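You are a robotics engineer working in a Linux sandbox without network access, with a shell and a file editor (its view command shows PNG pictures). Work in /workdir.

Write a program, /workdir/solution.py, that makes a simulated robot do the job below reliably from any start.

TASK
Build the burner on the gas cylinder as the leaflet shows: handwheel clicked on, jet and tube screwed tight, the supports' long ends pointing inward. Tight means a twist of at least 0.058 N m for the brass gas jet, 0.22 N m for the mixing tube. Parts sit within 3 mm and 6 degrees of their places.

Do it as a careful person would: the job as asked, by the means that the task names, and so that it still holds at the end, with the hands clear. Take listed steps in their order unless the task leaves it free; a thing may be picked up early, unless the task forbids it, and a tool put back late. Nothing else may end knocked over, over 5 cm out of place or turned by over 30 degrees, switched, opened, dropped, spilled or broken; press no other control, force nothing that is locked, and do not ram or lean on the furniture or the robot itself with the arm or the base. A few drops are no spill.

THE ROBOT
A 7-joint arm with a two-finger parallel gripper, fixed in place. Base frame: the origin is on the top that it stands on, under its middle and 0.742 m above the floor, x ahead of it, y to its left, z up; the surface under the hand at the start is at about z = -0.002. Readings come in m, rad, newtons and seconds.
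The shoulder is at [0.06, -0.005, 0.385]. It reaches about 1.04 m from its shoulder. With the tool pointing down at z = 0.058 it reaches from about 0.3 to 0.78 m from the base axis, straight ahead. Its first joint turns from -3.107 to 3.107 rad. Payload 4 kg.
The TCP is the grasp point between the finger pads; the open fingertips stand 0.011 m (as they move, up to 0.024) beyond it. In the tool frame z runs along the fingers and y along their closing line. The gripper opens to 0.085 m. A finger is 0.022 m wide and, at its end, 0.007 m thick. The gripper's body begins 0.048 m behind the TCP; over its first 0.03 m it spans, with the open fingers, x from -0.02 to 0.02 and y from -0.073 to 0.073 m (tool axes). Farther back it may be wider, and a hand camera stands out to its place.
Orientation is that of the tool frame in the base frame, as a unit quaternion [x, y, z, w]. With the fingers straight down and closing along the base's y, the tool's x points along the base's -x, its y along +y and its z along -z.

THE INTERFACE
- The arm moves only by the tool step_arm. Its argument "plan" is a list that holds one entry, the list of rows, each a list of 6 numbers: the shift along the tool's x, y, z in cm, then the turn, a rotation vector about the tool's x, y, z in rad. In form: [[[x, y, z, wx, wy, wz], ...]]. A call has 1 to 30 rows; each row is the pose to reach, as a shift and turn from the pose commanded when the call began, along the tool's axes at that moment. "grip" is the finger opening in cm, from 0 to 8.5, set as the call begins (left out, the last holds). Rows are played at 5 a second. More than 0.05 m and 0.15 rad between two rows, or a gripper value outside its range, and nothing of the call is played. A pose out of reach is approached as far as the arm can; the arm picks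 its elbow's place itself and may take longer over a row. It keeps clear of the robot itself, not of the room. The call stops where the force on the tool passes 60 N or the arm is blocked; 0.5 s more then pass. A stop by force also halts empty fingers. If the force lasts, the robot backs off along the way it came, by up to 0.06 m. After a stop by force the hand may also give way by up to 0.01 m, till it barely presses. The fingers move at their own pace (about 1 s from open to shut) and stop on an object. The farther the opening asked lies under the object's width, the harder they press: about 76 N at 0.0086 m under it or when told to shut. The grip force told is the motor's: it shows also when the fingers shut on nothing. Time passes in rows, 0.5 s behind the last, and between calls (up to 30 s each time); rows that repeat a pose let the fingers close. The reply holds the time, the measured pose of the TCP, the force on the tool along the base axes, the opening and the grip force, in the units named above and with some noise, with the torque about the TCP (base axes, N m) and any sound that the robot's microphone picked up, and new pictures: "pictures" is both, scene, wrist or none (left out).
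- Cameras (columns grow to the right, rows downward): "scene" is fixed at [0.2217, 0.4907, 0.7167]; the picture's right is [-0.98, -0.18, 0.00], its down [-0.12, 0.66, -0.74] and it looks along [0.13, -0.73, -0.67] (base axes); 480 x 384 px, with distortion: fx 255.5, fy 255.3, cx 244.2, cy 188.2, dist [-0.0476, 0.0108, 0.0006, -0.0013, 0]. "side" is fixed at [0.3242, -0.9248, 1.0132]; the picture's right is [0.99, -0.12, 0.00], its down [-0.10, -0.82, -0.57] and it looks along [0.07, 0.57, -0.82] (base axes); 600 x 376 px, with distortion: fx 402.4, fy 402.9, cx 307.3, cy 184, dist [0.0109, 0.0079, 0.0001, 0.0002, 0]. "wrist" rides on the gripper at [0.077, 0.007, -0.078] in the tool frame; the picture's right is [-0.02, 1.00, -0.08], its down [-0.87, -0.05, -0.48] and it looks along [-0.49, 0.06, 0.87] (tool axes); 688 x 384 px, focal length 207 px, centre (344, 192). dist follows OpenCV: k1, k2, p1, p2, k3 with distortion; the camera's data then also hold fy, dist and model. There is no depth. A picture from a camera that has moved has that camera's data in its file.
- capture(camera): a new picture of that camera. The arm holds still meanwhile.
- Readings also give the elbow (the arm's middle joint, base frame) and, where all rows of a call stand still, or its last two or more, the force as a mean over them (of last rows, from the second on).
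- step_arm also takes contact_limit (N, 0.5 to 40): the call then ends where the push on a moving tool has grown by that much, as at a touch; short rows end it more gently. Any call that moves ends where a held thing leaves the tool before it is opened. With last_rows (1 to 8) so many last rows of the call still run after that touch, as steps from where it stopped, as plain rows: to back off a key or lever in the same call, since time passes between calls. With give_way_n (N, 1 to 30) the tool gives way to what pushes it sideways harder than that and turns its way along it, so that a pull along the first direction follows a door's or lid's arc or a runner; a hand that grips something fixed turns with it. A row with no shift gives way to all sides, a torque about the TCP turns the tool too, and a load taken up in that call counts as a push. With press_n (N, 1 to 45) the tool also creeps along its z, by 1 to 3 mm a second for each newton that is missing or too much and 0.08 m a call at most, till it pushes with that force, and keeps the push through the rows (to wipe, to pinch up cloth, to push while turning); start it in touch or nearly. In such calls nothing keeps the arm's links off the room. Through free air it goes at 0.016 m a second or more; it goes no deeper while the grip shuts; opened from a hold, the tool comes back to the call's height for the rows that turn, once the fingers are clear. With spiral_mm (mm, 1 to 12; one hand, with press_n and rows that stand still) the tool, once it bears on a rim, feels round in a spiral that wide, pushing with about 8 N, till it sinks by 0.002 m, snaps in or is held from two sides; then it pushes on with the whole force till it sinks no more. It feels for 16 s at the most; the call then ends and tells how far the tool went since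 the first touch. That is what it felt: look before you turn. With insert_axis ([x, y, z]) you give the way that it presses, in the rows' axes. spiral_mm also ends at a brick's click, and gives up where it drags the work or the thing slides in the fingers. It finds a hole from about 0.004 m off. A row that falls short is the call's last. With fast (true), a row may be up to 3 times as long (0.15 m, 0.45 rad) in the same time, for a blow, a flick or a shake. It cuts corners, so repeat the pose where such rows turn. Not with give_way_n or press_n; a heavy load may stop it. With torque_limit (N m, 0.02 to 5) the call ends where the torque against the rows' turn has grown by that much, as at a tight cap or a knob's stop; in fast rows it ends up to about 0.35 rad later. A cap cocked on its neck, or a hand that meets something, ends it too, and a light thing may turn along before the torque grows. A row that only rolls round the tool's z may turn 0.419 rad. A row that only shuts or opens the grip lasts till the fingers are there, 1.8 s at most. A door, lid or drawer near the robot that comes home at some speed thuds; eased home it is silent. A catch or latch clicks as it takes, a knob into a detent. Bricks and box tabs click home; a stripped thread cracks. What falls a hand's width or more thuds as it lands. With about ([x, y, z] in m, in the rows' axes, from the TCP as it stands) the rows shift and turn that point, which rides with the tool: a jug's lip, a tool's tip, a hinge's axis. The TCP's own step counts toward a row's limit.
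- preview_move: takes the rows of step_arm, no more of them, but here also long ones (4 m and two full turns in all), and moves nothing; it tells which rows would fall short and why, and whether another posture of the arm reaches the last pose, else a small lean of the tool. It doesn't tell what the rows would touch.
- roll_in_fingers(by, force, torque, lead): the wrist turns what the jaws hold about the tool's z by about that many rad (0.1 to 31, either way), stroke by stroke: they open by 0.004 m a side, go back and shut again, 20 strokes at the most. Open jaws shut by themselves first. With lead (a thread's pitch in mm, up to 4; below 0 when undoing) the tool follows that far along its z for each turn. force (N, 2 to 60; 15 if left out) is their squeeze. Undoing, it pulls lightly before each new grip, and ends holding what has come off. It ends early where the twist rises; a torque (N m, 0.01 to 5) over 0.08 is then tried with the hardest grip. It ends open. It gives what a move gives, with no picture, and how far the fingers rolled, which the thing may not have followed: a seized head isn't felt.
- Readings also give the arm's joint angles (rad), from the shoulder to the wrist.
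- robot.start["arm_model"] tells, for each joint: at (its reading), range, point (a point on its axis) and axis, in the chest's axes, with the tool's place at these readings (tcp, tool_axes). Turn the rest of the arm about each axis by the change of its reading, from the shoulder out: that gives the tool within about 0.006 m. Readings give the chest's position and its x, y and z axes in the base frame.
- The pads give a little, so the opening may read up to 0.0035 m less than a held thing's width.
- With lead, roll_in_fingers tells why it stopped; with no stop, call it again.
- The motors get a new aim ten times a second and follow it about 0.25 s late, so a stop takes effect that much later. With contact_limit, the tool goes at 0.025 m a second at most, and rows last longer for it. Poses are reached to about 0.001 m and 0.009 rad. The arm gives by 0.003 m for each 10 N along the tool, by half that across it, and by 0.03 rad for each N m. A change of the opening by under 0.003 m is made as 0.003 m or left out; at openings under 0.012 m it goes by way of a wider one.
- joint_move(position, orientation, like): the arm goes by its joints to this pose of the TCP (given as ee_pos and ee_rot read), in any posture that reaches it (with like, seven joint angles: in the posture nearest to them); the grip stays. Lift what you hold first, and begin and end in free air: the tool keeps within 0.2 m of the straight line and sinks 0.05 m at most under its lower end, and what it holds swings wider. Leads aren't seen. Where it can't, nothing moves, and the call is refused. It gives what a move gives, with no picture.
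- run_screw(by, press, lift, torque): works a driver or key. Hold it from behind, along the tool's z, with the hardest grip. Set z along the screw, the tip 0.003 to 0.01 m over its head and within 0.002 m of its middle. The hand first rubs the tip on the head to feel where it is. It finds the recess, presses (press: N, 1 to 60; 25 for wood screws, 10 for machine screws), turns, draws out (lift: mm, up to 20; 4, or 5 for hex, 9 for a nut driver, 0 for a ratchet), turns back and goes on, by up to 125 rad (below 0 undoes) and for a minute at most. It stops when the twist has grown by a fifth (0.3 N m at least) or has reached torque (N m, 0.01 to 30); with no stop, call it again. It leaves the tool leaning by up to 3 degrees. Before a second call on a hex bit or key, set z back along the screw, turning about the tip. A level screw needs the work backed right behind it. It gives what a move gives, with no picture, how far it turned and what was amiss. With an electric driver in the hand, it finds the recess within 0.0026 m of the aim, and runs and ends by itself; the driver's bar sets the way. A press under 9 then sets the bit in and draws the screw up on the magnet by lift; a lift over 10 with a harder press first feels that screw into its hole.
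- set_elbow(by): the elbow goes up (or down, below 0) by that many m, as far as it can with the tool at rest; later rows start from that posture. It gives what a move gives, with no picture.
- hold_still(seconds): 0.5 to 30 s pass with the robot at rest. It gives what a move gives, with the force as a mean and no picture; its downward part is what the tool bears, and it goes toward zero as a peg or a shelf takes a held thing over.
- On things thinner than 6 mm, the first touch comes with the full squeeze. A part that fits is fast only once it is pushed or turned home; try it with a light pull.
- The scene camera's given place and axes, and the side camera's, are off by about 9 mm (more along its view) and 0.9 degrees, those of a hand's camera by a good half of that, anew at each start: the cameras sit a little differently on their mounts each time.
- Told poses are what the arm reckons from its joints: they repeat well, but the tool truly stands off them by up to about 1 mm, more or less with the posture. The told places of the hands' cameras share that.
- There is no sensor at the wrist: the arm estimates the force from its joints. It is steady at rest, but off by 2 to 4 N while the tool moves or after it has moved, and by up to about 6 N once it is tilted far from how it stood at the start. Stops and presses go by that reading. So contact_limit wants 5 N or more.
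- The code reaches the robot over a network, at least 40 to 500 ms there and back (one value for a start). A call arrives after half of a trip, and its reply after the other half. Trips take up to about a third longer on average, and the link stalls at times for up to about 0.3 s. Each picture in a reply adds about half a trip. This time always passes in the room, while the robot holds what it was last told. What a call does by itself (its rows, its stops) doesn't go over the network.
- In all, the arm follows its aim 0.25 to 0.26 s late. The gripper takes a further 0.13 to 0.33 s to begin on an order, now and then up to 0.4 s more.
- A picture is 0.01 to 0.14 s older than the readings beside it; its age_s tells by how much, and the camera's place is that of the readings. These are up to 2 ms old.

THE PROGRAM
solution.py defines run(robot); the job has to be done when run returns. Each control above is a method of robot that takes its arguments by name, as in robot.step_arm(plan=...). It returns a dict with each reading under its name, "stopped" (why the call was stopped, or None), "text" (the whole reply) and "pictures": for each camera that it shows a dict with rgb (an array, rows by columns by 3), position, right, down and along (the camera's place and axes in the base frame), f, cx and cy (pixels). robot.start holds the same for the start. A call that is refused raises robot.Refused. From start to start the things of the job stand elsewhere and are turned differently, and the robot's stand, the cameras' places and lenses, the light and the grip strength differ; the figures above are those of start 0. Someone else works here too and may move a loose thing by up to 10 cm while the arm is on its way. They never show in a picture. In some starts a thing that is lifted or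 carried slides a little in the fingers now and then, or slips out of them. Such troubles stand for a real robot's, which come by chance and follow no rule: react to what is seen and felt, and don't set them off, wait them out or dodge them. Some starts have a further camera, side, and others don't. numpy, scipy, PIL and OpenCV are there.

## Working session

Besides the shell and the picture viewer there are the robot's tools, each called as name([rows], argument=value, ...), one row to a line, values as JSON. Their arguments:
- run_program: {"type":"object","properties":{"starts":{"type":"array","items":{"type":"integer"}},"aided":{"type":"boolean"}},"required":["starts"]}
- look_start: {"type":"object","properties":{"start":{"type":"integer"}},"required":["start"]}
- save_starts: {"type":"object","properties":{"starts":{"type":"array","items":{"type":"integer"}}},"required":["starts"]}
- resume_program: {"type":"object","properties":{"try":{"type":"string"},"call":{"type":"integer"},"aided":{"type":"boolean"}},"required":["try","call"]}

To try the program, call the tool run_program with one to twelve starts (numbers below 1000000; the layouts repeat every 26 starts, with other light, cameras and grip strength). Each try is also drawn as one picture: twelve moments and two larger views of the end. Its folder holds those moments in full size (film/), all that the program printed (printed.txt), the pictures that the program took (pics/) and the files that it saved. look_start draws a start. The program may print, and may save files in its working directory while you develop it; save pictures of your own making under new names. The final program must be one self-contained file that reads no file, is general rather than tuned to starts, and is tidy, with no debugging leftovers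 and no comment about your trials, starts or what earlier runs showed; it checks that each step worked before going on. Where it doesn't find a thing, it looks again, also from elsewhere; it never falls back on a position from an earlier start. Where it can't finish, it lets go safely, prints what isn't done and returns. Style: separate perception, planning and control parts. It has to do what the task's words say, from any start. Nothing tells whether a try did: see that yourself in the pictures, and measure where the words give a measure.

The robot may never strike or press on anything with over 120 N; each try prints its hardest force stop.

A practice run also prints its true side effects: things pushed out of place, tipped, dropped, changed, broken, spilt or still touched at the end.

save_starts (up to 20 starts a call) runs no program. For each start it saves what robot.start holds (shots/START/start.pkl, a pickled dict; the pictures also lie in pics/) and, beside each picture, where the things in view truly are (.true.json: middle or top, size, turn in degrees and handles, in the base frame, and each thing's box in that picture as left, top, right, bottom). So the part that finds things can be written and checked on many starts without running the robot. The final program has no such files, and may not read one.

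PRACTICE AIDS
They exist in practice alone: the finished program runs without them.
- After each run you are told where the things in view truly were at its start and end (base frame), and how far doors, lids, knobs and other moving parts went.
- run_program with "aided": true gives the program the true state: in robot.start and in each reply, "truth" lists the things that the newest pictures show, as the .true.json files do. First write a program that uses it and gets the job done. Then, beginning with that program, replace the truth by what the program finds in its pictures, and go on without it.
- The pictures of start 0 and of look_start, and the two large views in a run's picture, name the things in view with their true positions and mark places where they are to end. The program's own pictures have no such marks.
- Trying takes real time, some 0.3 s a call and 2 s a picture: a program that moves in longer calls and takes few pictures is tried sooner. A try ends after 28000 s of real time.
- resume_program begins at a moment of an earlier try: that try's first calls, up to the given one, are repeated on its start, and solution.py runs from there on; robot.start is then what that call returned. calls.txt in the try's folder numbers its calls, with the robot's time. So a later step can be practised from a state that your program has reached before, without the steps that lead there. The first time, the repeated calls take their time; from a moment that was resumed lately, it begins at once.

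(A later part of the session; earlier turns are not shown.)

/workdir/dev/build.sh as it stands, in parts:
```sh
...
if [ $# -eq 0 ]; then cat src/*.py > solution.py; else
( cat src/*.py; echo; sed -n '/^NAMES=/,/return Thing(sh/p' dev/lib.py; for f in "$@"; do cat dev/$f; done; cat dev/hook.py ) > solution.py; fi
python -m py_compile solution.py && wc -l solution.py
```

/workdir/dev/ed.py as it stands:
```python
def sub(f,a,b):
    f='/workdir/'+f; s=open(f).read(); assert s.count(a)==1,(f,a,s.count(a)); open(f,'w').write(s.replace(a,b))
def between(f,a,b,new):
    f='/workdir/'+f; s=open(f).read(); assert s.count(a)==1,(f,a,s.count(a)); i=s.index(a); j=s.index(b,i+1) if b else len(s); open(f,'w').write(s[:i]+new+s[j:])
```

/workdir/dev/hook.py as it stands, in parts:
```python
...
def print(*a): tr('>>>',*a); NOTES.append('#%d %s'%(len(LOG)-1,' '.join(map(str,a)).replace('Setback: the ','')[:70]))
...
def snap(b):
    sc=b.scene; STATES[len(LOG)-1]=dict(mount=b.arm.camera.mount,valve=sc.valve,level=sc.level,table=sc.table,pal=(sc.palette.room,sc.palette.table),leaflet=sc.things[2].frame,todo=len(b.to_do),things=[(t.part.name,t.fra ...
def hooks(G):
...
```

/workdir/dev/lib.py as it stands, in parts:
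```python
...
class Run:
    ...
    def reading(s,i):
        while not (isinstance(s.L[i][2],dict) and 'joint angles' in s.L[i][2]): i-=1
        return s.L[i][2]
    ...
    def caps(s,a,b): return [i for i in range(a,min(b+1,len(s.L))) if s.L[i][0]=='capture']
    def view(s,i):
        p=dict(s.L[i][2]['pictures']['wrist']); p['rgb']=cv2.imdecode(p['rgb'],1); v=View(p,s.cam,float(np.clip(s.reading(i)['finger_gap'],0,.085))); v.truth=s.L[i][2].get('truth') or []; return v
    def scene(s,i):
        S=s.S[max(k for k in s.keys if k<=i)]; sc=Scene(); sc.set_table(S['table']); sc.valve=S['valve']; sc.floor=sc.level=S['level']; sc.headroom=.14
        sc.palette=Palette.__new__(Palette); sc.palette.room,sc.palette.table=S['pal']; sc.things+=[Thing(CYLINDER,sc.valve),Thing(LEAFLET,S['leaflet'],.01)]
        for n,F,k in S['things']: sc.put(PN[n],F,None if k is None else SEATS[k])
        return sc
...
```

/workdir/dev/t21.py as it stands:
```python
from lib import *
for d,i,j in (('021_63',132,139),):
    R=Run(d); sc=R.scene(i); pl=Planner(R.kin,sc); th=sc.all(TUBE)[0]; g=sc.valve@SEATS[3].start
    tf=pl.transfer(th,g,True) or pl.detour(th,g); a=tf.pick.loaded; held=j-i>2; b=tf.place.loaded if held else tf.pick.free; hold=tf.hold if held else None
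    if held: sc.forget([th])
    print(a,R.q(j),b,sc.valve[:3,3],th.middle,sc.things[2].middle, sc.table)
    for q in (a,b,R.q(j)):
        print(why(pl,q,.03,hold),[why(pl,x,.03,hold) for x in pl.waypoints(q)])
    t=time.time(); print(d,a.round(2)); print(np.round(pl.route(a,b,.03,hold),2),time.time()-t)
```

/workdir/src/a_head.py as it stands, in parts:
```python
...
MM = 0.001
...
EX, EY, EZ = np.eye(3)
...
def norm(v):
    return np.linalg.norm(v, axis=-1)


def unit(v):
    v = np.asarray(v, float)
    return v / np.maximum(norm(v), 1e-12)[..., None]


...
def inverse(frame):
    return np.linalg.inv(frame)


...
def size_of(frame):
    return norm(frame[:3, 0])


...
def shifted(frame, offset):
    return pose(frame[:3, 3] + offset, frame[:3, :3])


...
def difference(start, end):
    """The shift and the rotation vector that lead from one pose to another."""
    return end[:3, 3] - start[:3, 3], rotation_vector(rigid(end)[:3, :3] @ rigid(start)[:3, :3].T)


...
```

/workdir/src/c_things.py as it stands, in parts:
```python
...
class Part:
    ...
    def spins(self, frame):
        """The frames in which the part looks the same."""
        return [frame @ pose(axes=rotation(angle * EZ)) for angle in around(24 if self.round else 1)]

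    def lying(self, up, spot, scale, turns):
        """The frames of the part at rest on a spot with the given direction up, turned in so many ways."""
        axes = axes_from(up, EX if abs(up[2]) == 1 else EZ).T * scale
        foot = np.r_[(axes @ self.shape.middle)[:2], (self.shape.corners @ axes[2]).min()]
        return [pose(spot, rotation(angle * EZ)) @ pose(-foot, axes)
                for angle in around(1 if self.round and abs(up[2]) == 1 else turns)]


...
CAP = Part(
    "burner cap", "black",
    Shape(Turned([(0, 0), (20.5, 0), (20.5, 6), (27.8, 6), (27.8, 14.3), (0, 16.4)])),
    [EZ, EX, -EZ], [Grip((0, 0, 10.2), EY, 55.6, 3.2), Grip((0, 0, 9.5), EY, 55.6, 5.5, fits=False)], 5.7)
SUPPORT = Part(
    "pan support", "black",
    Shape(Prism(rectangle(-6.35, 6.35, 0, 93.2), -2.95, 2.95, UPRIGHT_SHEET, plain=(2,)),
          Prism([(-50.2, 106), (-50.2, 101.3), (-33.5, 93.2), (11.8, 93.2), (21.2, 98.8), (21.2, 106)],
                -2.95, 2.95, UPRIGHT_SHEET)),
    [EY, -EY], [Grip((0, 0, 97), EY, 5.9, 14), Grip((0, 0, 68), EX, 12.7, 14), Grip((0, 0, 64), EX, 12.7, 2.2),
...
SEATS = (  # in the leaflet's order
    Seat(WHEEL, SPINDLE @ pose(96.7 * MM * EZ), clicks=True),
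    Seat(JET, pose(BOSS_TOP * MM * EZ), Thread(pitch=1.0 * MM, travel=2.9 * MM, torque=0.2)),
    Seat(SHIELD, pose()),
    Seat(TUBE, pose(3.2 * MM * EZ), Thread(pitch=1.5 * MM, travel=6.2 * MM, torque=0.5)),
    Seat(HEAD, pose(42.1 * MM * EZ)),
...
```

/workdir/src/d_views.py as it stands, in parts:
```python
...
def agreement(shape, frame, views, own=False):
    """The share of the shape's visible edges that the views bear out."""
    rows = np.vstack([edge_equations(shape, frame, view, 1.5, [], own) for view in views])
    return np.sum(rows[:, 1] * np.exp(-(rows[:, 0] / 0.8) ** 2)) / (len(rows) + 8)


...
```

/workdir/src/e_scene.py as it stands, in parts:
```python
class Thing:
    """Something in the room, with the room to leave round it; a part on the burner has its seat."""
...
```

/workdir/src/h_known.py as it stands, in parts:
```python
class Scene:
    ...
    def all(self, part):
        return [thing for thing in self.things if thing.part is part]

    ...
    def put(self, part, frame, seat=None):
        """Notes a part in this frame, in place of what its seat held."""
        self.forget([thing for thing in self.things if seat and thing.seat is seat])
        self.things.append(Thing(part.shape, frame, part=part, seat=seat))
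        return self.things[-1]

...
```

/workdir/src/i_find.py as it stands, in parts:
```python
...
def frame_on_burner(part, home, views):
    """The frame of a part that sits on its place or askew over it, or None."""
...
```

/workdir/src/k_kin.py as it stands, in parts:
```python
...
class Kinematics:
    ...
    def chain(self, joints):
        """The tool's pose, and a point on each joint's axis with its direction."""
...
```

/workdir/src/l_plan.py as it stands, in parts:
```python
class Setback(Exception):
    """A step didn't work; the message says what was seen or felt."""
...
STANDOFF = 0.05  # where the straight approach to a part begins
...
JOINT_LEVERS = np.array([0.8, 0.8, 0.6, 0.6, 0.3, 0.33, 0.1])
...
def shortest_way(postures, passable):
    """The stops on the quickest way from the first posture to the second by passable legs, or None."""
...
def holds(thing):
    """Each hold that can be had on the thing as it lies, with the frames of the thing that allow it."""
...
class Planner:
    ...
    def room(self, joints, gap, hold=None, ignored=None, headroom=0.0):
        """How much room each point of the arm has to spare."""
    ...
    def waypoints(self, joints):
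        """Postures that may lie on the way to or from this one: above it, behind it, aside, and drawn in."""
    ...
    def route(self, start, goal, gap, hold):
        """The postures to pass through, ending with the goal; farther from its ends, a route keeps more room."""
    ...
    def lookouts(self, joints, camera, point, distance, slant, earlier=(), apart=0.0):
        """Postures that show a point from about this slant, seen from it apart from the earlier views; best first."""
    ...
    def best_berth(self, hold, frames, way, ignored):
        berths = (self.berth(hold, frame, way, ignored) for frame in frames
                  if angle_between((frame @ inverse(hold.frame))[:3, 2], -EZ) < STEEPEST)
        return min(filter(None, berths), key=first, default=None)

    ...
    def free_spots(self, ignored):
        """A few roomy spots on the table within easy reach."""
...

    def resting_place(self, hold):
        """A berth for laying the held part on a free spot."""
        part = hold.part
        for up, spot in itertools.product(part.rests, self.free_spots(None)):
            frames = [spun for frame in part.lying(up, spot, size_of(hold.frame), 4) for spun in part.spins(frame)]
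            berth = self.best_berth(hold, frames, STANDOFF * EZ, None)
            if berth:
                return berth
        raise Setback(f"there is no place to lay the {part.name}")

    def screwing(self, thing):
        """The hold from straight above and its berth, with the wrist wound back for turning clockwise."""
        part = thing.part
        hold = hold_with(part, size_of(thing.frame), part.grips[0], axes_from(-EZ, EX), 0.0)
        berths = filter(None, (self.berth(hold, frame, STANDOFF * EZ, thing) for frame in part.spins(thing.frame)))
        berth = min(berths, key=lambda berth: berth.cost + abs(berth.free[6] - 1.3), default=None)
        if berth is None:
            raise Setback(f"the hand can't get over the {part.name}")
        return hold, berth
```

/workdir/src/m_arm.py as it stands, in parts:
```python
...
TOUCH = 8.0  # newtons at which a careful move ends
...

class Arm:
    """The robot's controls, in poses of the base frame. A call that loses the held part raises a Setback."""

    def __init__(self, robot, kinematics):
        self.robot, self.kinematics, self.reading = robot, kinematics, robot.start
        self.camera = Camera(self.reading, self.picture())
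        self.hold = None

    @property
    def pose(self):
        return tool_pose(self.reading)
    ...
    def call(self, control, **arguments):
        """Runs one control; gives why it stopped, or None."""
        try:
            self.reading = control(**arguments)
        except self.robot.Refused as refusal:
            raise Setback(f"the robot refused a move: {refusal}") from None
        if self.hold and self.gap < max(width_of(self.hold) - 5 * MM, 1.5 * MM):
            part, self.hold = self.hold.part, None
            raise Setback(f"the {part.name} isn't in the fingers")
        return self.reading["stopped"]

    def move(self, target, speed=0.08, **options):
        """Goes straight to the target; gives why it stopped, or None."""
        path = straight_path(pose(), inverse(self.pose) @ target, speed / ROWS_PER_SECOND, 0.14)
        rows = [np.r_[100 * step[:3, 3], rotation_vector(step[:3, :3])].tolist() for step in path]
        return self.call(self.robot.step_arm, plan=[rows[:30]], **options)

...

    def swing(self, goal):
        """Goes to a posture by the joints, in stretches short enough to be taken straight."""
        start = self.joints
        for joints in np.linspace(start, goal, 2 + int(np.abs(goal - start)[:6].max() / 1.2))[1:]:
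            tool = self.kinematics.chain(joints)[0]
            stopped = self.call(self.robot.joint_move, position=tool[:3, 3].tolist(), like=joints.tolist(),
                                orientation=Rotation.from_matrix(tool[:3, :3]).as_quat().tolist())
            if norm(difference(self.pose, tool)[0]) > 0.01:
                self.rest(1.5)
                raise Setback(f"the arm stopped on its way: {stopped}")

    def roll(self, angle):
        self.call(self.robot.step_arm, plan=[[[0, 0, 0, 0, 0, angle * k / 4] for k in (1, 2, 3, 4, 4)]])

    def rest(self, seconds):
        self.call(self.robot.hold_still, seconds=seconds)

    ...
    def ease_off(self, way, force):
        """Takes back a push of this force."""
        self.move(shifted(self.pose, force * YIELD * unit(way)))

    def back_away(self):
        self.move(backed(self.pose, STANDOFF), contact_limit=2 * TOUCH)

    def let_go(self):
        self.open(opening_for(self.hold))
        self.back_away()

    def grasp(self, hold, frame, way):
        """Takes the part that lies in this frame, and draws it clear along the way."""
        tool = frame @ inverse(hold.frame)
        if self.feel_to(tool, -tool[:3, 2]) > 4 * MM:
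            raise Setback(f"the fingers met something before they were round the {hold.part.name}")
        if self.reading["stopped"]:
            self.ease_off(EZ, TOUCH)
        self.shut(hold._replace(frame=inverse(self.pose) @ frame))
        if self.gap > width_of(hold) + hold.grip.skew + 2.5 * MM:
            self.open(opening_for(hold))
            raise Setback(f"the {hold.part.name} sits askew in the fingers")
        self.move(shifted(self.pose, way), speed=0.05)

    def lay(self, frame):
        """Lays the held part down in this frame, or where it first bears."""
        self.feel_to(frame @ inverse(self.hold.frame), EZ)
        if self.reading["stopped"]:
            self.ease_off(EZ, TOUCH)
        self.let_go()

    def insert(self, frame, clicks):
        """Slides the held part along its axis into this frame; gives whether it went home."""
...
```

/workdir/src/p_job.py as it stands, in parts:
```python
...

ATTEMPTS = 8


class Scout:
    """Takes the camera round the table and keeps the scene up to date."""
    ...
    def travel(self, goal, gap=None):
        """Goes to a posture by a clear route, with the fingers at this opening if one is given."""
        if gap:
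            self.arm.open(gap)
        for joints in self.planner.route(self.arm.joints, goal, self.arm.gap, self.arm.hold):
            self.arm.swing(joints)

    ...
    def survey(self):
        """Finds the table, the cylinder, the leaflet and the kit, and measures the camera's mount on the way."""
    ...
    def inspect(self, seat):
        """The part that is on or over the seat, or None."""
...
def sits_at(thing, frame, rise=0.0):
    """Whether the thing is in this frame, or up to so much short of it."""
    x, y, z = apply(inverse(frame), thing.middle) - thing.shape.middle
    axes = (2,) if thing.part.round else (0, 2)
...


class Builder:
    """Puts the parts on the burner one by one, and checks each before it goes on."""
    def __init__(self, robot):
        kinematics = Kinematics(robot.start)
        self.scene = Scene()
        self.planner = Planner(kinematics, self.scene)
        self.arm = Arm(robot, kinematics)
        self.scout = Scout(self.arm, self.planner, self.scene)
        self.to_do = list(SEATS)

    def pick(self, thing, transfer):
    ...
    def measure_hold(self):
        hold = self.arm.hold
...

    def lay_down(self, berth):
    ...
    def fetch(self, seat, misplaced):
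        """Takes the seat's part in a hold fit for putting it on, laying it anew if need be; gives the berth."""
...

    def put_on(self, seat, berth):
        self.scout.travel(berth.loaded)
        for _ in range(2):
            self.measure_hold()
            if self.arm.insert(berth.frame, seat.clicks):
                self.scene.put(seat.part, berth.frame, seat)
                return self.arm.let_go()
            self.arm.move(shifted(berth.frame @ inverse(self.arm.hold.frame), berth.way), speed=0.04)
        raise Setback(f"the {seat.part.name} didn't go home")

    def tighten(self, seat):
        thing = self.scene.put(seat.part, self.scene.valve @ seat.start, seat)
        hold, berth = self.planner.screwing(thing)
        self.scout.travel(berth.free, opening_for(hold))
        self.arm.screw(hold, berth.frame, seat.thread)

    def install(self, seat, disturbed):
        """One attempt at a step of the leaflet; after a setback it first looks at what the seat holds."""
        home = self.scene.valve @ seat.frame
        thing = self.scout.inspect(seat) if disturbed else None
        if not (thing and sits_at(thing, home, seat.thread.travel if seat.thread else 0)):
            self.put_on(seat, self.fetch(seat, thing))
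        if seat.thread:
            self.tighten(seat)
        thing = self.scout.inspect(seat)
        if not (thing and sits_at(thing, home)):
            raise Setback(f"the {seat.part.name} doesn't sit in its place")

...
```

View /workdir/dev/v.png

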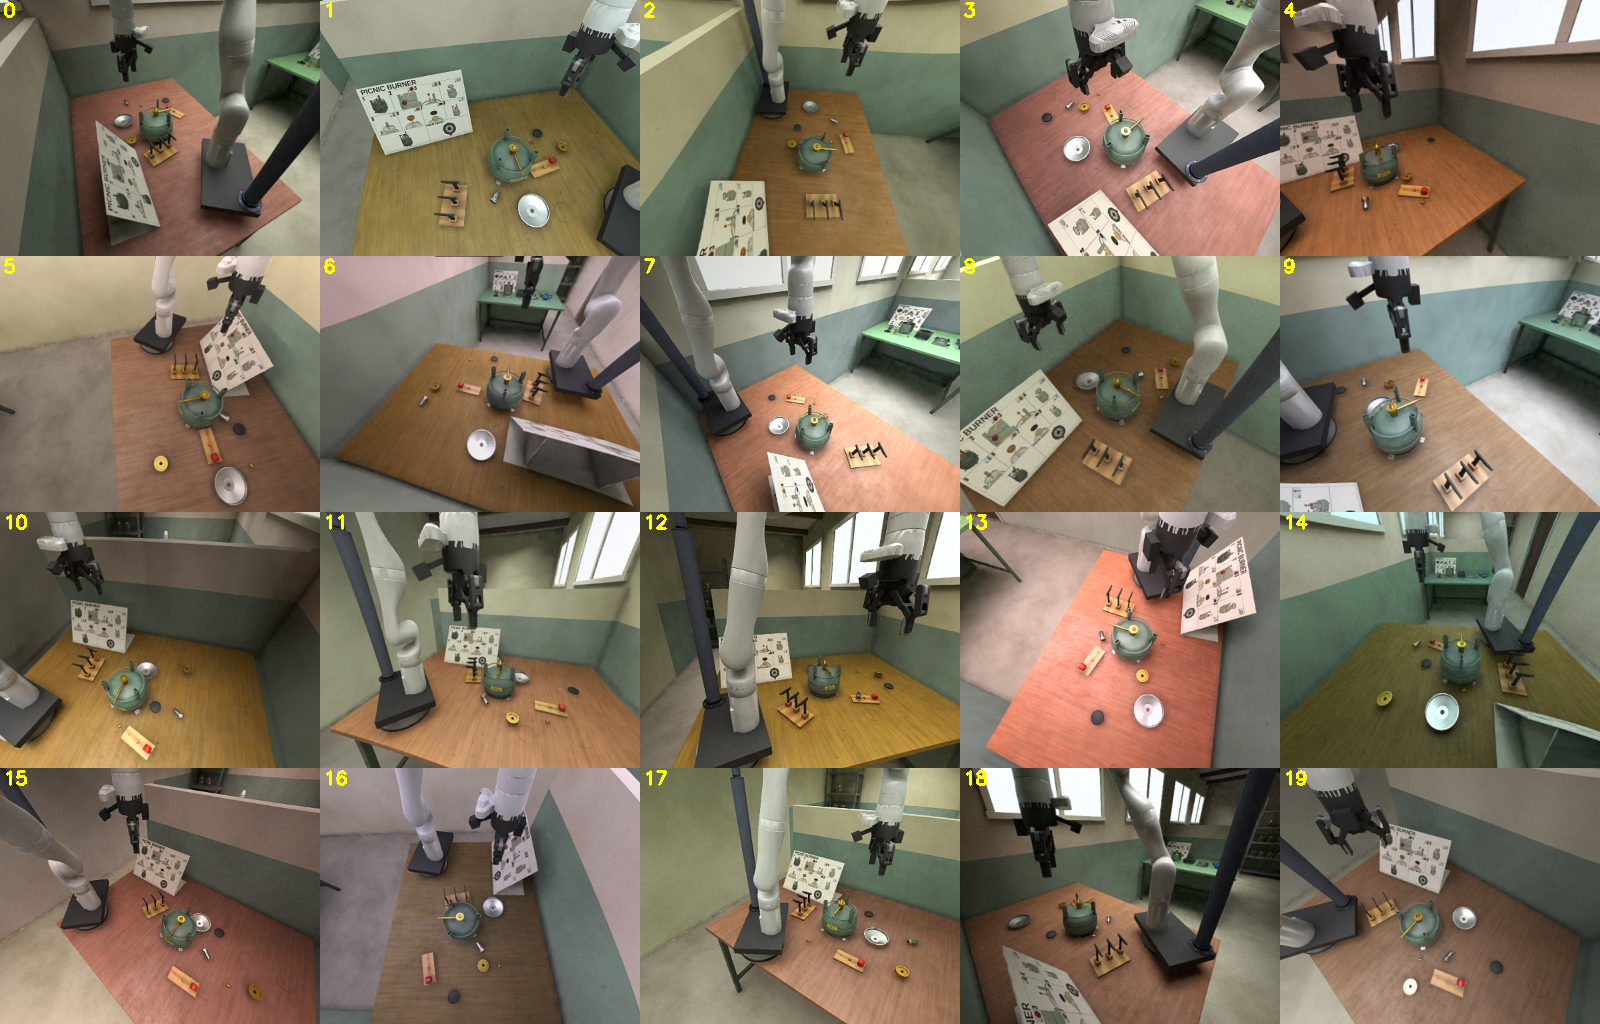

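```bash
cd /workdir && cat > /tmp/e1.py <<'EOF'
import sys; sys.path.insert(0,'/workdir/dev')
from ed import *
f='src/l_plan.py'
between(f,'    def route(self','    def lookouts(self','''    def route(self, start, goal, gap, hold):
        """The postures to pass through, ending with the goal; farther from its ends, a route keeps more room."""
        ends = np.array([self.kinematics.chain(joints)[0][:3, 3] for joints in (start, goal)])
        spare = np.array([self.room(joints, gap, hold).min() for joints in (start, goal)]) - 2 * MM

        def roomy(ample, joints):
            offsets = ends - self.kinematics.chain(joints)[0][:3, 3]
            headroom = np.clip(norm(offsets[:, :2]).min() - 0.06, 0, self.scene.headroom)
            return self.room(joints, gap, hold, headroom=headroom).min() > min(ample, *(spare + 0.15 * norm(offsets)))

        postures = [start, goal, *self.waypoints(start), *self.waypoints(goal)]
        for ample in (30 * MM, 12 * MM, 3 * MM):
            if stops := shortest_way(postures, functools.partial(roomy, ample)):
                return stops
        raise Setback("there is no clear way for the arm")

''')
between(f,'def shortest_way','def hold_with','''def shortest_way(postures, clear):
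    """The stops on the quickest way from the first posture to the second that is clear throughout, or None."""
    postures = np.array(postures[:2] + list(filter(clear, postures[2:])))
    lengths = 0.3 + np.abs(postures[:, None] - postures).max(axis=2)

    @functools.cache
    def blocked(leg):
        a, b = postures[list(leg)]
        return not all(map(clear, np.linspace(a, b, 2 + int(norm((a - b) * JOINT_LEVERS) / 0.015))))

    while True:
        totals, onward = dijkstra(lengths, indices=1, return_predecessors=True)
        if np.isinf(totals[0]):
            return None
        way = [0]
        while way[-1] != 1:
            way.append(onward[way[-1]])
        leg = next(filter(blocked, itertools.pairwise(way)), None)
        if leg is None:
            return list(postures[way[1:]])
        lengths[leg] = lengths[leg[::-1]] = np.inf


''')
EOF
python /tmp/e1.py; cd dev; python t21.py | tail -4; cat ../runs/021_start52/trace.txt | cut -c1-190 | sed 's/  */ /g' | head -75
```

```text
6.2 hand[ 8. 30. 20.] cyl ['-10.2 hand[ 14.  48. -32.] handwheel', '13.3 hand[-18.  31. -15.] handwheel', '54.8 arm3 floor/wall', '54.9 arm3 floor/wall', '1.5 arm3 floor/wall', '-46.9 hand[-11.  17.  23.] cyl', '63.0 load gas jet', '-18.7 hand[-14.  55. -37.] cyl', '85.9 hand[-8. 30. 20.] wind shield', '-25.8 arm11 floor/wall', '-14.5 arm3 floor/wall', '-17.2 arm3 floor/wall', '-17.2 arm3 floor/wall', '8.9 hand[ 18.  31. -15.] handwheel', '15.5 load handwheel', '46.0 arm3 floor/wall', '18.1 hand[ -42.  -46. -140.] floor/wall']
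021_63 [-1.01  1.23  0.    1.54 -0.57  1.32  2.92]
[[-1.01  0.15  0.    1.35  0.    1.4   2.92]
 [-0.5   0.83  0.    1.22 -0.32  1.63 -0.5 ]] 0.41966843605041504
#33 t66 c27 take_stock shi[ 0.62 -0.29] blo[ 0.33 -0.07] sup[ 0.28 -0.11] sup[ 0.32 -0.07] sup[ 0.36 -0.02] boa[ 0.31 -0.45] han[ 0.35 -0.47] cap[ 0.39 -0.59] hea[ 0.51 -0.12] tub[ 0.68 -0.5
#33 t66 c27 survey valve [ 0.383 -0.217 0.182] 1.000 level -2.1
#38 t84 c30 look_again handwheel 2 views ag 0.67 at [ 0.351 -0.469 0.025] moved [-0.4 -0.1 0. ] 0.4deg err [ 0.3 0.5 -0.6] 0.8deg
#38 t84 c30 pick handwheel grip 0 cost 0.3 0.1 tilts [0, 0]
#41 t98 c30 final_sighting ag 0.63 [-0.2 -0.1 0.1] 0.0deg err [ 0.1 0.3 -0.5] 0.8deg
#47 t117 c30 frame_in_hand gap 32.8 ag 0.38>0.49 [-0.1 -0.3 0.2] 0.8deg err [ 0.1 -0.2 -0.3] 0.6deg was err [-0.1 -0. -0.2] 0.1deg
#52 t123 c30 step_arm stopped in row 9: TOUCH; the commanded pose now lies on the row's line, as far along as the tool got [-1.7, -1.3, 0.5]
#53 t126 c30 press 20 N at [ 292.7 -279.6 173.7]
#54 t128 c30 step_arm heard: snap [-25.9, -17.8, 1.0]
#54 t128 c30 press 32 N at [ 293.3 -278.9 173.9]
#55 t129 c30 insert True at [-0.6 0.6 -0.1] 0.7deg F [-14.2, -9.0, -0.2]
#62 t141 c31 frame_on_burner handwheel ag 0.69 [-0.2 0.2 -0.6] 0.4deg err [-0.3 -0.5 -0.6] 0.5deg
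#62 t141 c31 do_step ===== handwheel
#67 t149 c33 look_again gas jet 2 views ag 0.74 at [ 0.559 -0.482 0.005] moved [ 0.3 0.2 -1.3] 90.0deg err [-0.3 -0.5 0.1] 0.7deg
#67 t149 c43 detour grip 1 cost 0.6 0.5 tilts [15, 0]
#67 t149 c43 pick gas jet grip 1 cost 0.6 0.5 tilts [15, 0]
#70 t166 c43 final_sighting ag 0.67 [ 0.1 0. -0.1] 0.0deg err [-0.2 -0.5 0. ] 0.7deg
#85 t199 c44 look_again gas jet 2 views ag 0.69 at [ 0.69 -0.103 0.005] moved [ 0. -2.6 0.2] 0.2deg err [ 0. -0.6 0.2] 0.2deg
#85 t199 c45 pick gas jet grip 0 cost 1.2 2.2 tilts [36, 54]
#89 t208 c45 final_sighting ag 0.60 [-0.4 0. -0. ] 0.0deg err [-0.4 -0.6 0.2] 0.2deg
#96 t223 c45 frame_in_hand gap 14.5 ag 0.35>0.71 [ 0.5 -0. 0.2] 0.0deg err [ 0.3 -1.6 -0.2] 0.3deg was err [ 0.3 -1.5 0.4] 0.3deg
#102 t229 c45 insert True at [-0.1 -0.6 0.1] 0.2deg F [1.7, -1.5, 2.3]
#110 t317 c46 roll_in_fingers fingers rolled: 15.621 | strokes: 7 | stopped: the twist at the wrist rose to the torque asked for [1.2, -1.3, 2.0]
#117 t328 c46 frame_on_burner gas jet ag 0.70 [0.1 0.2 0.9] 1.3deg err [ 0.3 -0.6 0.7] 1.3deg
#117 t328 c46 do_step ===== gas jet
#121 t334 c47 look_again wind shield 2 views ag 0.81 at [ 0.615 -0.287 0.011] moved [-0.4 0. -0.5] 0.0deg err [-0. -0.1 -0.5] 0.0deg
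#121 t334 c48 pick wind shield grip 0 cost 0.0 0.0 tilts [0, 0]
#124 t339 c48 final_sighting ag 0.83 [0.2 0.3 0.1] 0.0deg err [ 0.2 0.2 -0.4] 0.0deg
#131 t350 c49 frame_in_hand gap 2.7 ag 0.41>0.77 [0. 0.4 0.6] 0.4deg err [-0.3 -0. -0.5] 0.2deg was err [-0. 0.3 0.2] 0.2deg
#137 t359 c49 insert True at [-0.6 0. -0.1] 0.1deg F [1.2, -0.7, -1.4]
#144 t370 c49 frame_on_burner wind shield ag 0.82 [-0.1 -0.3 -0.4] 0.1deg err [ 0.1 -0.1 -0.7] 0.1deg
#144 t370 c49 do_step ===== wind shield
#148 t378 c50 look_again mixing tube 2 views ag 0.53 at [ 0.672 -0.496 0.012] moved [0.2 0.2 0.1] 1.1deg err [-0.6 1. -0.2] 0.7deg
#148 t378 c53 pick mixing tube grip 0 cost 2.5 0.9 tilts [58, 36]
#153 t391 c53 final_sighting ag 0.46 [-0.4 -0.2 0. ] 0.0deg err [-1. 0.8 -0.2] 0.7deg
#160 t407 c53 frame_in_hand gap 23.2 ag 0.57>0.65 [-0. -0.2 0.2] 1.0deg err [0.7 0.3 0.7] 1.4deg was err [0.9 0.2 0.8] 0.4deg
#166 t415 c53 insert True at [0.3 0.4 0.5] 0.0deg F [1.1, -4.1, 2.2]
#175 t496 c54 roll_in_fingers fingers rolled: 17.628 | strokes: 6 [0.4, -1.1, 0.7]
#176 t563 c54 roll_in_fingers fingers rolled: 10.996 | strokes: 6 | stopped: the twist at the wrist rose to the torque asked for [0.5, -0.3, 0.1]
#182 t573 c54 frame_on_burner mixing tube ag 0.68 [-0.2 0. 0.5] 0.1deg err [-0. -0.8 0. ] 0.1deg
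#182 t573 c54 do_step ===== mixing tube
#188 t592 c59 look_again burner head 2 views ag 0.71 at [ 0.507 -0.121 0.012] moved [ 0.2 -0.1 0.2] 0.0deg err [ 0.7 -0.6 -0. ] 0.0deg
#188 t592 c60 pick burner head grip 0 cost 0.3 0.2 tilts [18, 18]
#191 t600 c60 final_sighting ag 0.68 [ 0.2 0.1 -0.1] 0.0deg err [ 0.9 -0.4 -0.2] 0.0deg
#198 t612 c61 frame_in_hand gap 54.8 ag 0.46>0.63 [-0.7 0.1 0.3] 0.2deg err [ 0.3 -0.2 0.3] 0.2deg was err [ 0.9 -0.7 0.4] 0.2deg
#204 t619 c61 insert True at [-0. -0.2 0.7] 0.1deg F [-0.1, -0.1, 2.0]
#211 t628 c61 frame_on_burner burner head ag 0.73 [0. 0.1 0.4] 0.1deg err [ 0.2 -0.7 0.2] 0.1deg
#211 t628 c61 do_step ===== burner head
#215 t634 c62 look_again burner cap 2 views ag 0.81 at [ 0.39 -0.586 0.006] moved [-0.4 -0.1 -0.3] 0.0deg err [ 0.3 -0.4 -1.2] 0.0deg
#215 t634 c63 pick burner cap grip 0 cost 0.2 0.3 tilts [0, 0]
#218 t639 c63 final_sighting ag 0.82 [-0.1 -0.2 -0.1] 0.0deg err [ 0.2 -0.6 -1.2] 0.0deg
#224 t649 c63 frame_in_hand gap 56.0 ag 0.52>0.76 [0.1 0. 0.5] 0.7deg err [ 0.4 -0.1 -0.9] 0.7deg was err [ 0.4 0. -0.4] 0.2deg
#230 t656 c63 insert True at [-0.5 0.3 0. ] 0.1deg F [0.9, 0.7, -1.1]
#237 t666 c63 frame_on_burner burner cap ag 0.80 [ 0.1 0. -0.3] 0.5deg err [ 0.3 -0.8 -0.4] 0.5deg
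#237 t666 c63 do_step ===== burner cap
#242 t674 c69 look_again pan support 2 views ag 0.61 at [ 0.281 -0.108 0.064] moved [0.2 0.7 0.2] 0.2deg err [ 0.2 -0.1 -0.1] 0.1deg
#242 t674 c69 pick pan support grip 3 cost 1.1 0.3 tilts [18, 18]
#244 t686 c69 final_sighting ag 0.65 [-0.4 -0.1 0.2] 0.0deg err [-0.2 -0.2 0.1] 0.1deg
#253 t705 c70 frame_in_hand gap 71.5 ag 0.52>0.62 [-0.2 -0.1 0.3] 0.3deg err [ 0.3 -0.5 -0.4] 0.3deg was err [ 0.6 -0.6 -0.1] 0.5deg
#259 t713 c70 insert True at [-0.1 0.2 1.1] 0.3deg F [3.8, -0.7, 5.3]
#265 t720 c70 frame_on_burner pan support ag 0.64 [-0.2 1.7 0.6] 2.6deg err [-0.1 -0.4 0. ] 0.5deg
#265 t720 c70 do_step ===== pan support
#270 t729 c71 look_again pan support 2 views ag 0.66 at [ 0.32 -0.065 0.064] moved [-0.1 -0.4 0.2] 0.1deg err [ 0.1 -0.4 -0. ] 0.2deg
#270 t729 c72 pick pan support grip 0 cost 0.9 0.0 tilts [3, 0]
#273 t736 c72 final_sighting ag 0.65 [-0.2 0.6 0.2] 0.0deg err [-0.1 0.2 0.2] 0.2deg
#280 t750 c72 frame_in_hand gap 5.5 ag 0.65>0.75 [-0.1 0.3 -0.1] 0.3deg err [ 0.3 -0.7 -0. ] 0.9deg was err [ 0.3 -0.4 -0.2] 0.8deg
#286 t758 c72 insert True at [-0.5 -0.6 1.1] 0.6deg F [1.3, -0.9, 3.8]
#293 t769 c73 frame_on_burner pan support ag 0.63 [-0.2 -0.5 0.7] 1.3deg err [-0. -0.1 -0.9] 0.3deg
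#293 t769 c73 do_step ===== pan support
#298 t777 c74 look_again pan support 2 views ag 0.65 at [ 0.359 -0.022 0.064] moved [ 0.2 -0.2 0.3] 0.0deg err [-0.1 -0.1 -0.2] 0.2deg
#298 t777 c74 pick pan support grip 0 cost 0.6 0.0 tilts [3, 0]
#301 t791 c74 final_sighting ag 0.61 [-0.2 -0. -0.1] 0.0deg err [-0.3 -0.1 -0.3] 0.2deg
#308 t806 c74 frame_in_hand gap 5.5 ag 0.64>0.68 [ 0.1 0.1 -0.2] 0.2deg err [ 1.5 -1. -0.1] 0.3deg was err [ 1.5 -0.9 -0.3] 0.3deg
#313 t814 c74 step_arm stopped in row 13: TOUCH; the commanded pose now lies on the row's line, as far along as the tool got [0.8, 2.3, 2.2]
#314 t815 c74 insert True at [ 0.3 -0.1 1.5] 0.4deg F [0.4, 1.5, 0.6]
```

```bash
cd /workdir/dev && cat > t22.py <<'EOF'
from lib import *
# false positives of frame_on_burner: next seats in the views of earlier inspections
for d in sys.argv[1:]:
    R=Run(d); ks=sorted(k[1] for k in R.S if not isinstance(k,int) and k[0]=='seat'); out=[]
    for k in ks:
        name,h,r=R.S[('seat',k)]; sc=R.scene(k); vs=[R.view(i) for i in R.caps(0,k)[-2:]]
        idx=min(range(9),key=lambda i:norm((sc.valve@SEATS[i].frame-h).ravel())+(SEATS[i].part.name!=name))
        for j in (idx,idx+1):
            if j>8: continue
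            s=SEATS[j]; home=sc.valve@s.frame; f=frame_on_burner(s.part,home,vs)
            th=Thing(s.part.shape,home if f is None else f,part=s.part)
            out.append('%s%s:%s'%('+' if j==idx else '-',s.part.name.split()[-1][:4],'None' if f is None else '%.2f%s'%(agreement(s.part.shape,f,vs),'S' if sits_at(th,home) else '')))
    print(d,' '.join(out))
EOF
python t22.py 021_52 021_56 021_59 021_63
```

```text
021_52 +hand:0.69S -jet:0.35S +jet:0.70S -shie:None +shie:0.82S -tube:None +tube:0.68S -head:None +head:0.73S -cap:0.45S +cap:0.80S -supp:None +supp:0.64S -supp:0.39 +supp:0.63S -supp:None +supp:0.59S
021_56 +hand:0.66S -jet:0.38 +jet:0.65S -shie:None +shie:0.83S -tube:None +tube:0.62S -head:None +head:0.72S -cap:0.71 +cap:0.77S -supp:None +supp:0.61S -supp:None +supp:0.63S -supp:0.31 +supp:0.60S
021_59 +hand:0.69S -jet:0.33 +jet:0.66S -shie:None +shie:0.85S -tube:0.33 +tube:0.64S -head:None +head:0.77S -cap:0.47S +cap:0.82S -supp:0.32 +supp:0.67S -supp:0.34 +supp:0.66S -supp:None +supp:0.69S
021_63 +hand:0.69S -jet:0.36 +jet:0.70S -shie:None +shie:0.87S -tube:0.37 +tube:0.68S -head:None +head:0.79S -cap:0.48S +cap:0.80S -supp:None +supp:0.72S -supp:None +supp:0.69S -supp:None +supp:0.74S
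```

```bash
cd /workdir && cat > /tmp/e1.py <<'EOF'
import sys; sys.path.insert(0,'/workdir/dev')
from ed import *
f='src/m_arm.py'
sub(f,'''

class Arm:''','''

class Refusal(Setback):
    """The robot wouldn't make a move."""


class Arm:''')
sub(f,'raise Setback(f"the robot refused','raise Refusal(f"the robot refused')
between(f,'    def swing(self','    def roll(self','''    def hop(self, joints):
        tool = self.kinematics.chain(joints)[0]
        stopped = self.call(self.robot.joint_move, position=tool[:3, 3].tolist(), like=joints.tolist(),
                            orientation=Rotation.from_matrix(tool[:3, :3]).as_quat().tolist())
        if norm(difference(self.pose, tool)[0]) > 0.01:
            raise Setback(f"the arm stopped on its way: {stopped}")

    def swing(self, goal, stretch=1.2):
        """Goes to a posture by the joints, in stretches short enough to be taken straight."""
        start = self.joints
        for joints in np.linspace(start, goal, 2 + int(np.abs(goal - start)[:6].max() / stretch))[1:]:
            try:
                self.hop(joints)
            except Refusal:
                if stretch < 0.2:
                    raise
                self.swing(joints, stretch / 3)

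''')
sub(f,'''        if self.reading["stopped"]:
            self.ease_off(EZ, TOUCH)
        self.shut''','''        if self.reading["stopped"]:
            self.ease_off(EZ, TOUCH / 2)
        self.shut''')
sub(f,'''        if self.reading["stopped"]:
            self.ease_off(EZ, TOUCH)
        self.let_go()''','''        self.let_go()''')
f='src/l_plan.py'
between(f,'    def resting_place(self','    def screwing','''    def resting_places(self, hold, tool):
        """Berths for laying the held part on a free spot: on one of its faces, or else just as it is held."""
        part = hold.part
        for up, spot in itertools.product([*part.rests, unit((tool @ hold.frame)[2, :3])], self.free_spots(None)):
            frames = [spun for frame in part.lying(up, spot, size_of(hold.frame), 4) for spun in part.spins(frame)]
            yield from filter(None, [self.best_berth(hold, frames, STANDOFF * EZ, None)])

''')
f='src/p_job.py'
between(f,'    def put_on(self','    def tighten','''    def put_on(self, seat, berth):
        self.scout.travel(berth.loaded)
        self.approached.add(seat)
        for _ in range(2):
            self.measure_hold()
            if self.arm.insert(berth.frame, seat.clicks):
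                self.scene.put(seat.part, berth.frame, seat)
                return self.arm.let_go()
            self.arm.move(shifted(berth.frame @ inverse(self.arm.hold.frame), berth.way), speed=0.04)
        raise Setback(f"the {seat.part.name} didn't go home")

''')
sub(f,'''        self.to_do = list(SEATS)
''','''        self.rest_posture = self.arm.joints
        self.approached = set()  # the seats to which a part has been brought
        self.done = set()
''')
between(f,'    def install(self',None,'''    def install(self, seat):
        """One attempt at a step of the leaflet; after a setback at the seat, it first looks at what the seat holds."""
        home = self.scene.valve @ seat.frame
        thing = self.scout.inspect(seat) if seat in self.approached else None
        if seat.clicks or not (thing and sits_at(thing, home, seat.thread.travel if seat.thread else 0)):
            self.put_on(seat, self.fetch(seat, thing))
        if seat.thread:
            self.tighten(seat)
        if not self.in_place(seat):
            raise Setback(f"the {seat.part.name} doesn't sit in its place")

    def in_place(self, seat):
        thing = self.scout.inspect(seat)
        return thing and sits_at(thing, self.scene.valve @ seat.frame)

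    def empty_hand(self):
        """Lays down what the hand holds: on a free spot if it can, or else straight below."""
        for berth in self.planner.resting_places(self.arm.hold, self.arm.pose):
            with contextlib.suppress(Setback):
                self.lay_down(berth)
            if not self.arm.hold:
                return
        frame = self.arm.pose @ self.arm.hold.frame
        self.arm.lay(shifted(frame, (self.scene.level - frame[2, 3]) * EZ))

    def recover(self):
        """Gets the hand empty and free."""
        with contextlib.suppress(*TROUBLES):
            self.arm.rest(1.5)
            if self.arm.hold:
                self.empty_hand()
        with contextlib.suppress(*TROUBLES):
            if self.planner.room(self.arm.joints, self.arm.gap).min() < 0.01:
                self.arm.back_away()

    def do_step(self, seat):
        self.done.discard(seat)
        for attempt in range(ATTEMPTS):
            self.planner.variety = 0.5 * attempt
            try:
                self.install(seat)
                return self.done.add(seat)
            except TROUBLES as trouble:
                print(f"Setback: {trouble}.")
                self.recover()
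        raise Setback(f"the {seat.part.name} couldn't be put on")

    def build(self):
        self.scout.survey()
        for seat in SEATS:
            self.do_step(seat)
        for seat in SEATS:
            if seat.part in EASILY_KNOCKED and not self.in_place(seat):
                self.do_step(seat)

    def withdraw(self):
        with contextlib.suppress(*TROUBLES):
            self.scout.travel(self.rest_posture)


def run(robot):
    builder = Builder(robot)
    try:
        builder.build()
        print("The burner is built.")
    except TROUBLES as trouble:
        missing = [seat.part.name for seat in SEATS if seat not in builder.done]
        print(f"Stopped: {trouble}. Not done: {', '.join(missing) or 'the last check'}.")
    builder.withdraw()
''')
sub(f,'ATTEMPTS = 8\n','''ATTEMPTS = 8
EASILY_KNOCKED = (CAP, SUPPORT)  # these are checked once more at the end
TROUBLES = (Setback, ValueError, IndexError, cv2.error)  # a fit that breaks down counts as a setback, too
''')
sub('dev/hook.py','todo=len(b.to_do),','')
EOF
python /tmp/e1.py; dev/build.sh none.py
```

```text
2033 solution.py
```

run_program(starts=[57,67,66,70,63,65,64,76], aided=true)

```text
start 57: the program ran to its end; ended at 1450 s after 462 calls; force stops 0; side effects: stove arm2 was dropped, not set down; stove arm1 was dropped, not set down; stove arm3 was dropped, not set down; picture: runs/022_start57/film.png
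truly, at the start (base frame, m): wind shield middle [0.674, -0.575, 0.007], turned 135.0 degrees; brass burner head middle [0.389, -0.639, 0.008], turned -44.0 degrees; black burner cap middle [0.655, -0.332, 0.002], turned -42.0 degrees; pan support middle [0.219, -0.17, 0.062], turned -61.0 degrees; pan support middle [0.271, -0.141, 0.062], turned -61.0 degrees; pan support middle [0.323, -0.112, 0.062], turned -61.0 degrees; red handwheel middle [0.584, -0.509, 0.022], turned 129.0 degrees; brass gas jet middle [0.744, -0.463, 0.001], turned 46.0 degrees; mixing tube middle [0.564, -0.307, 0.008], turned -103.0 degrees; leaflet middle [0.465, 0.018, 0.131], turned -58.0 degrees
truly, at the end (base frame, m): wind shield middle [0.432, -0.336, 0.195], turned 164.0 degrees; brass burner head middle [0.433, -0.337, 0.24], turned -34.0 degrees; black burner cap middle [0.432, -0.336, 0.256], turned -61.0 degrees; pan support middle [0.477, -0.518, 0.003], turned -118.0 degrees; pan support middle [0.486, -0.563, -0.003], turned 136.0 degrees; pan support middle [0.432, -0.488, -0.001], turned 8.0 degrees; red handwheel middle [0.348, -0.41, 0.161], turned -49.0 degrees; brass gas jet middle [0.432, -0.337, 0.208], turned -158.0 degrees; mixing tube middle [0.432, -0.337, 0.213], turned 33.0 degrees; leaflet middle [0.465, 0.018, 0.131], turned -58.0 degrees
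t1450 c318 #323 pan support doesn't sit in its place.; #357 pan support doesn't sit in its place.; #390 pan support doesn't sit in its place.; #460 Stopped: the pan support couldn't be put on. Not done: pan support, pa 9

start 67: the program ran to its end; ended at 1551 s after 512 calls; force stops 0; side effects: none; picture: runs/022_start67/film.png
truly, at the start (base frame, m): wind shield middle [0.701, -0.172, 0.004], turned -66.0 degrees; brass burner head middle [0.82, -0.539, 0.005], turned 121.0 degrees; black burner cap middle [0.796, -0.251, 0.0], turned 143.0 degrees; pan support middle [0.378, -0.033, 0.057], turned -68.0 degrees; pan support middle [0.431, -0.011, 0.057], turned -68.0 degrees; pan support middle [0.484, 0.01, 0.057], turned -68.0 degrees; red handwheel middle [0.554, -0.481, 0.018], turned 140.0 degrees; brass gas jet middle [0.721, -0.501, -0.002], turned 40.0 degrees; mixing tube middle [0.671, -0.354, 0.005], turned 9.0 degrees
truly, at the end (base frame, m): wind shield middle [0.544, -0.214, 0.185], turned -112.0 degrees; brass burner head middle [0.544, -0.214, 0.228], turned -151.0 degrees; black burner cap middle [0.544, -0.214, 0.244], turned 141.0 degrees; pan support middle [0.56, -0.28, 0.211], turned -77.0 degrees; pan support middle [0.3, -0.342, 0.005], turned 112.0 degrees; pan support middle [0.548, 0.027, -0.005], turned -39.0 degrees; red handwheel middle [0.466, -0.287, 0.152], turned -47.0 degrees; brass gas jet middle [0.544, -0.214, 0.197], turned -71.0 degrees; mixing tube middle [0.544, -0.214, 0.202], turned 114.0 degrees
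t1550 c339 #311 pan support isn't in the fingers.; #345 pan support didn't go home.; #420 pan support wasn't found.; #511 Stopped: the pan support couldn't be put on. Not done: pan support, pa 11

start 66: the program ran to its end; ended at 588 s after 120 calls; force stops 0; side effects: none; picture: runs/022_start66/film.png
truly, at the start (base frame, m): wind shield middle [0.405, 0.426, 0.008], turned 78.0 degrees; brass burner head middle [0.639, 0.359, 0.009], turned 21.0 degrees; black burner cap middle [0.478, 0.175, 0.003], turned -20.0 degrees; pan support middle [0.04, 0.252, 0.062], turned -15.0 degrees; pan support middle [0.055, 0.309, 0.062], turned -15.0 degrees; pan support middle [0.071, 0.366, 0.062], turned -15.0 degrees; red handwheel middle [0.445, 0.014, 0.023], turned 147.0 degrees; brass gas jet middle [0.303, 0.35, 0.002], turned 121.0 degrees; mixing tube middle [0.545, 0.013, 0.009], turned -29.0 degrees
truly, at the end (base frame, m): wind shield middle [0.405, 0.426, 0.008], turned 78.0 degrees; brass burner head middle [0.639, 0.359, 0.009], turned 21.0 degrees; black burner cap middle [0.478, 0.175, 0.003], turned -20.0 degrees; pan support middle [0.04, 0.252, 0.062], turned -15.0 degrees; pan support middle [0.055, 0.309, 0.062], turned -15.0 degrees; pan support middle [0.071, 0.366, 0.062], turned -15.0 degrees; red handwheel middle [0.283, 0.128, 0.16], turned -11.0 degrees; brass gas jet middle [0.303, 0.35, 0.002], turned 121.0 degrees; mixing tube middle [0.545, 0.013, 0.009], turned -29.0 degrees
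t588 c1178 #69 Setback: no hold was found on the gas jet.; #76 Setback: no hold was found on the gas jet.; #83 Setback: no hold was found on the gas jet.; #117 Stopped: the gas jet couldn't be put on. Not done: gas jet, wind shiel 9

start 70: the program ran to its end; ended at 627 s after 125 calls; force stops 0; side effects: none; picture: runs/022_start70/film.png
truly, at the start (base frame, m): wind shield middle [0.797, -0.355, 0.007], turned 82.0 degrees; brass burner head middle [0.547, -0.493, 0.008], turned -140.0 degrees; black burner cap middle [0.586, -0.188, 0.003], turned 151.0 degrees; pan support middle [0.245, 0.049, 0.06], turned -73.0 degrees; pan support middle [0.3, 0.066, 0.06], turned -73.0 degrees; pan support middle [0.355, 0.082, 0.06], turned -73.0 degrees; red handwheel middle [0.451, -0.515, 0.022], turned 136.0 degrees; mixing tube middle [0.247, -0.237, 0.008], turned 166.0 degrees
truly, at the end (base frame, m): wind shield middle [0.797, -0.355, 0.007], turned 82.0 degrees; brass burner head middle [0.547, -0.493, 0.008], turned -140.0 degrees; black burner cap middle [0.586, -0.188, 0.003], turned 151.0 degrees; pan support middle [0.245, 0.049, 0.06], turned -73.0 degrees; pan support middle [0.3, 0.066, 0.06], turned -73.0 degrees; pan support middle [0.355, 0.082, 0.06], turned -73.0 degrees; red handwheel middle [0.329, -0.27, 0.155], turned -55.0 degrees; mixing tube middle [0.247, -0.237, 0.008], turned 166.0 degrees
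t627 c1172 #69 Setback: no hold was found on the gas jet.; #76 Setback: no hold was found on the gas jet.; #83 Setback: no hold was found on the gas jet.; #121 Stopped: the gas jet couldn't be put on. Not done: gas jet, wind shiel 9

start 63: the program ran to its end; ended at 905 s after 329 calls; force stops 0; side effects: none; picture: runs/022_start63/film.png
truly, at the start (base frame, m): wind shield middle [0.667, -0.097, 0.007], turned -8.0 degrees; brass burner head middle [0.408, -0.317, 0.008], turned 74.0 degrees; black burner cap middle [0.857, -0.34, 0.003], turned -169.0 degrees; pan support middle [0.378, 0.039, 0.059], turned -31.0 degrees; pan support middle [0.407, 0.087, 0.059], turned -31.0 degrees; pan support middle [0.437, 0.135, 0.059], turned -31.0 degrees; red handwheel middle [0.653, -0.393, 0.021], turned -53.0 degrees; brass gas jet middle [0.541, -0.4, 0.001], turned -79.0 degrees; mixing tube middle [0.361, -0.153, 0.008], turned -6.0 degrees
truly, at the end (base frame, m): wind shield middle [0.483, -0.112, 0.186], turned -9.0 degrees; brass burner head middle [0.484, -0.112, 0.229], turned 103.0 degrees; black burner cap middle [0.484, -0.112, 0.245], turned 100.0 degrees; pan support middle [0.419, -0.093, 0.212], turned 164.0 degrees; pan support middle [0.532, -0.065, 0.212], turned 44.0 degrees; pan support middle [0.5, -0.176, 0.212], turned -76.0 degrees; red handwheel middle [0.407, -0.185, 0.153], turned -46.0 degrees; brass gas jet middle [0.484, -0.111, 0.198], turned -121.0 degrees; mixing tube middle [0.484, -0.111, 0.203], turned -54.0 degrees
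t905 c77 #328 The burner is built. 1

start 65: the program ran to its end; ended at 2218 s after 795 calls; force stops 0; side effects: none; picture: runs/022_start65/film.png
truly, at the start (base frame, m): wind shield middle [0.291, 0.738, 0.01], turned -94.0 degrees; brass burner head middle [0.269, 0.591, 0.011], turned -135.0 degrees; black burner cap middle [0.516, 0.706, 0.005], turned 153.0 degrees; pan support middle [0.312, 0.133, 0.065], turned 53.0 degrees; pan support middle [0.263, 0.169, 0.065], turned 53.0 degrees; pan support middle [0.215, 0.205, 0.065], turned 53.0 degrees; red handwheel middle [0.536, 0.474, 0.025], turned -137.0 degrees; brass gas jet middle [0.105, 0.464, 0.004], turned -134.0 degrees; mixing tube middle [0.407, 0.33, 0.011], turned 1.0 degrees
truly, at the end (base frame, m): wind shield middle [0.272, 0.417, 0.199], turned -40.0 degrees; brass burner head middle [0.272, 0.418, 0.244], turned -142.0 degrees; black burner cap middle [0.272, 0.418, 0.261], turned -123.0 degrees; pan support middle [0.338, 0.446, 0.227], turned 24.0 degrees; pan support middle [0.215, 0.459, 0.227], turned 144.0 degrees; pan support middle [0.081, 0.648, 0.011], turned -79.0 degrees; red handwheel middle [0.363, 0.352, 0.164], turned 54.0 degrees; brass gas jet middle [0.272, 0.418, 0.212], turned 37.0 degrees; mixing tube middle [0.272, 0.418, 0.217], turned -62.0 degrees
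t2218 c556 #278 pan support isn't in the fingers.; #312 pan support didn't go home.; #397 pan support wasn't found.; #794 Stopped: the pan support couldn't be put on. Not done: pan support. 11

start 64: the program ran to its end; ended at 677 s after 230 calls; force stops 0; side effects: stove dish was dropped, not set down; picture: runs/022_start64/film.png
truly, at the start (base frame, m): wind shield middle [0.574, 0.419, 0.011], turned 13.0 degrees; brass burner head middle [0.933, 0.173, 0.012], turned -144.0 degrees; black burner cap middle [0.897, 0.059, 0.007], turned -127.0 degrees; pan support middle [0.294, 0.017, 0.062], turned 23.0 degrees; pan support middle [0.273, 0.068, 0.062], turned 23.0 degrees; pan support middle [0.251, 0.119, 0.062], turned 23.0 degrees; red handwheel middle [0.709, -0.001, 0.025], turned 153.0 degrees; brass gas jet middle [0.84, 0.279, 0.005], turned 151.0 degrees; mixing tube middle [0.638, 0.042, 0.023], turned 137.0 degrees
truly, at the end (base frame, m): 
t677 c95 #141 wind shield isn't in the fingers.; #160 wind shield isn't in the fingers.; #179 wind shield isn't where it was.; #228 Stopped: the wind shield couldn't be put on. Not done: wind shield, mi 9

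start 76: the program ran to its end; ended at 1587 s after 412 calls; force stops 1, the hardest at 221 N; side effects: none; picture: runs/022_start76/film.png
truly, at the start (base frame, m): wind shield middle [0.566, -0.438, 0.011], turned -173.0 degrees; brass burner head middle [0.764, -0.47, 0.012], turned -47.0 degrees; black burner cap middle [0.655, -0.291, 0.007], turned -154.0 degrees; pan support middle [0.318, -0.165, 0.065], turned -52.0 degrees; pan support middle [0.364, -0.129, 0.065], turned -52.0 degrees; pan support middle [0.411, -0.093, 0.065], turned -52.0 degrees; red handwheel middle [0.458, -0.576, 0.026], turned 140.0 degrees; brass gas jet middle [0.715, -0.53, 0.005], turned -11.0 degrees; mixing tube middle [0.363, -0.506, 0.024], turned -62.0 degrees
truly, at the end (base frame, m): wind shield middle [0.566, -0.438, 0.011], turned -173.0 degrees; brass burner head middle [0.764, -0.47, 0.012], turned -47.0 degrees; black burner cap middle [0.655, -0.291, 0.007], turned -154.0 degrees; pan support middle [0.318, -0.165, 0.065], turned -52.0 degrees; pan support middle [0.364, -0.129, 0.065], turned -52.0 degrees; pan support middle [0.411, -0.093, 0.065], turned -52.0 degrees; red handwheel middle [0.231, -0.351, 0.014], turned -1.0 degrees; brass gas jet middle [0.715, -0.53, 0.005], turned -11.0 degrees; mixing tube middle [0.364, -0.505, 0.024], turned -60.0 degrees
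t1587 c750 #97 handwheel wasn't found.; #152 handwheel wasn't found.; #203 handwheel wasn't found.; #411 Stopped: the handwheel couldn't be put on. Not done: handwheel, gas je 9
```

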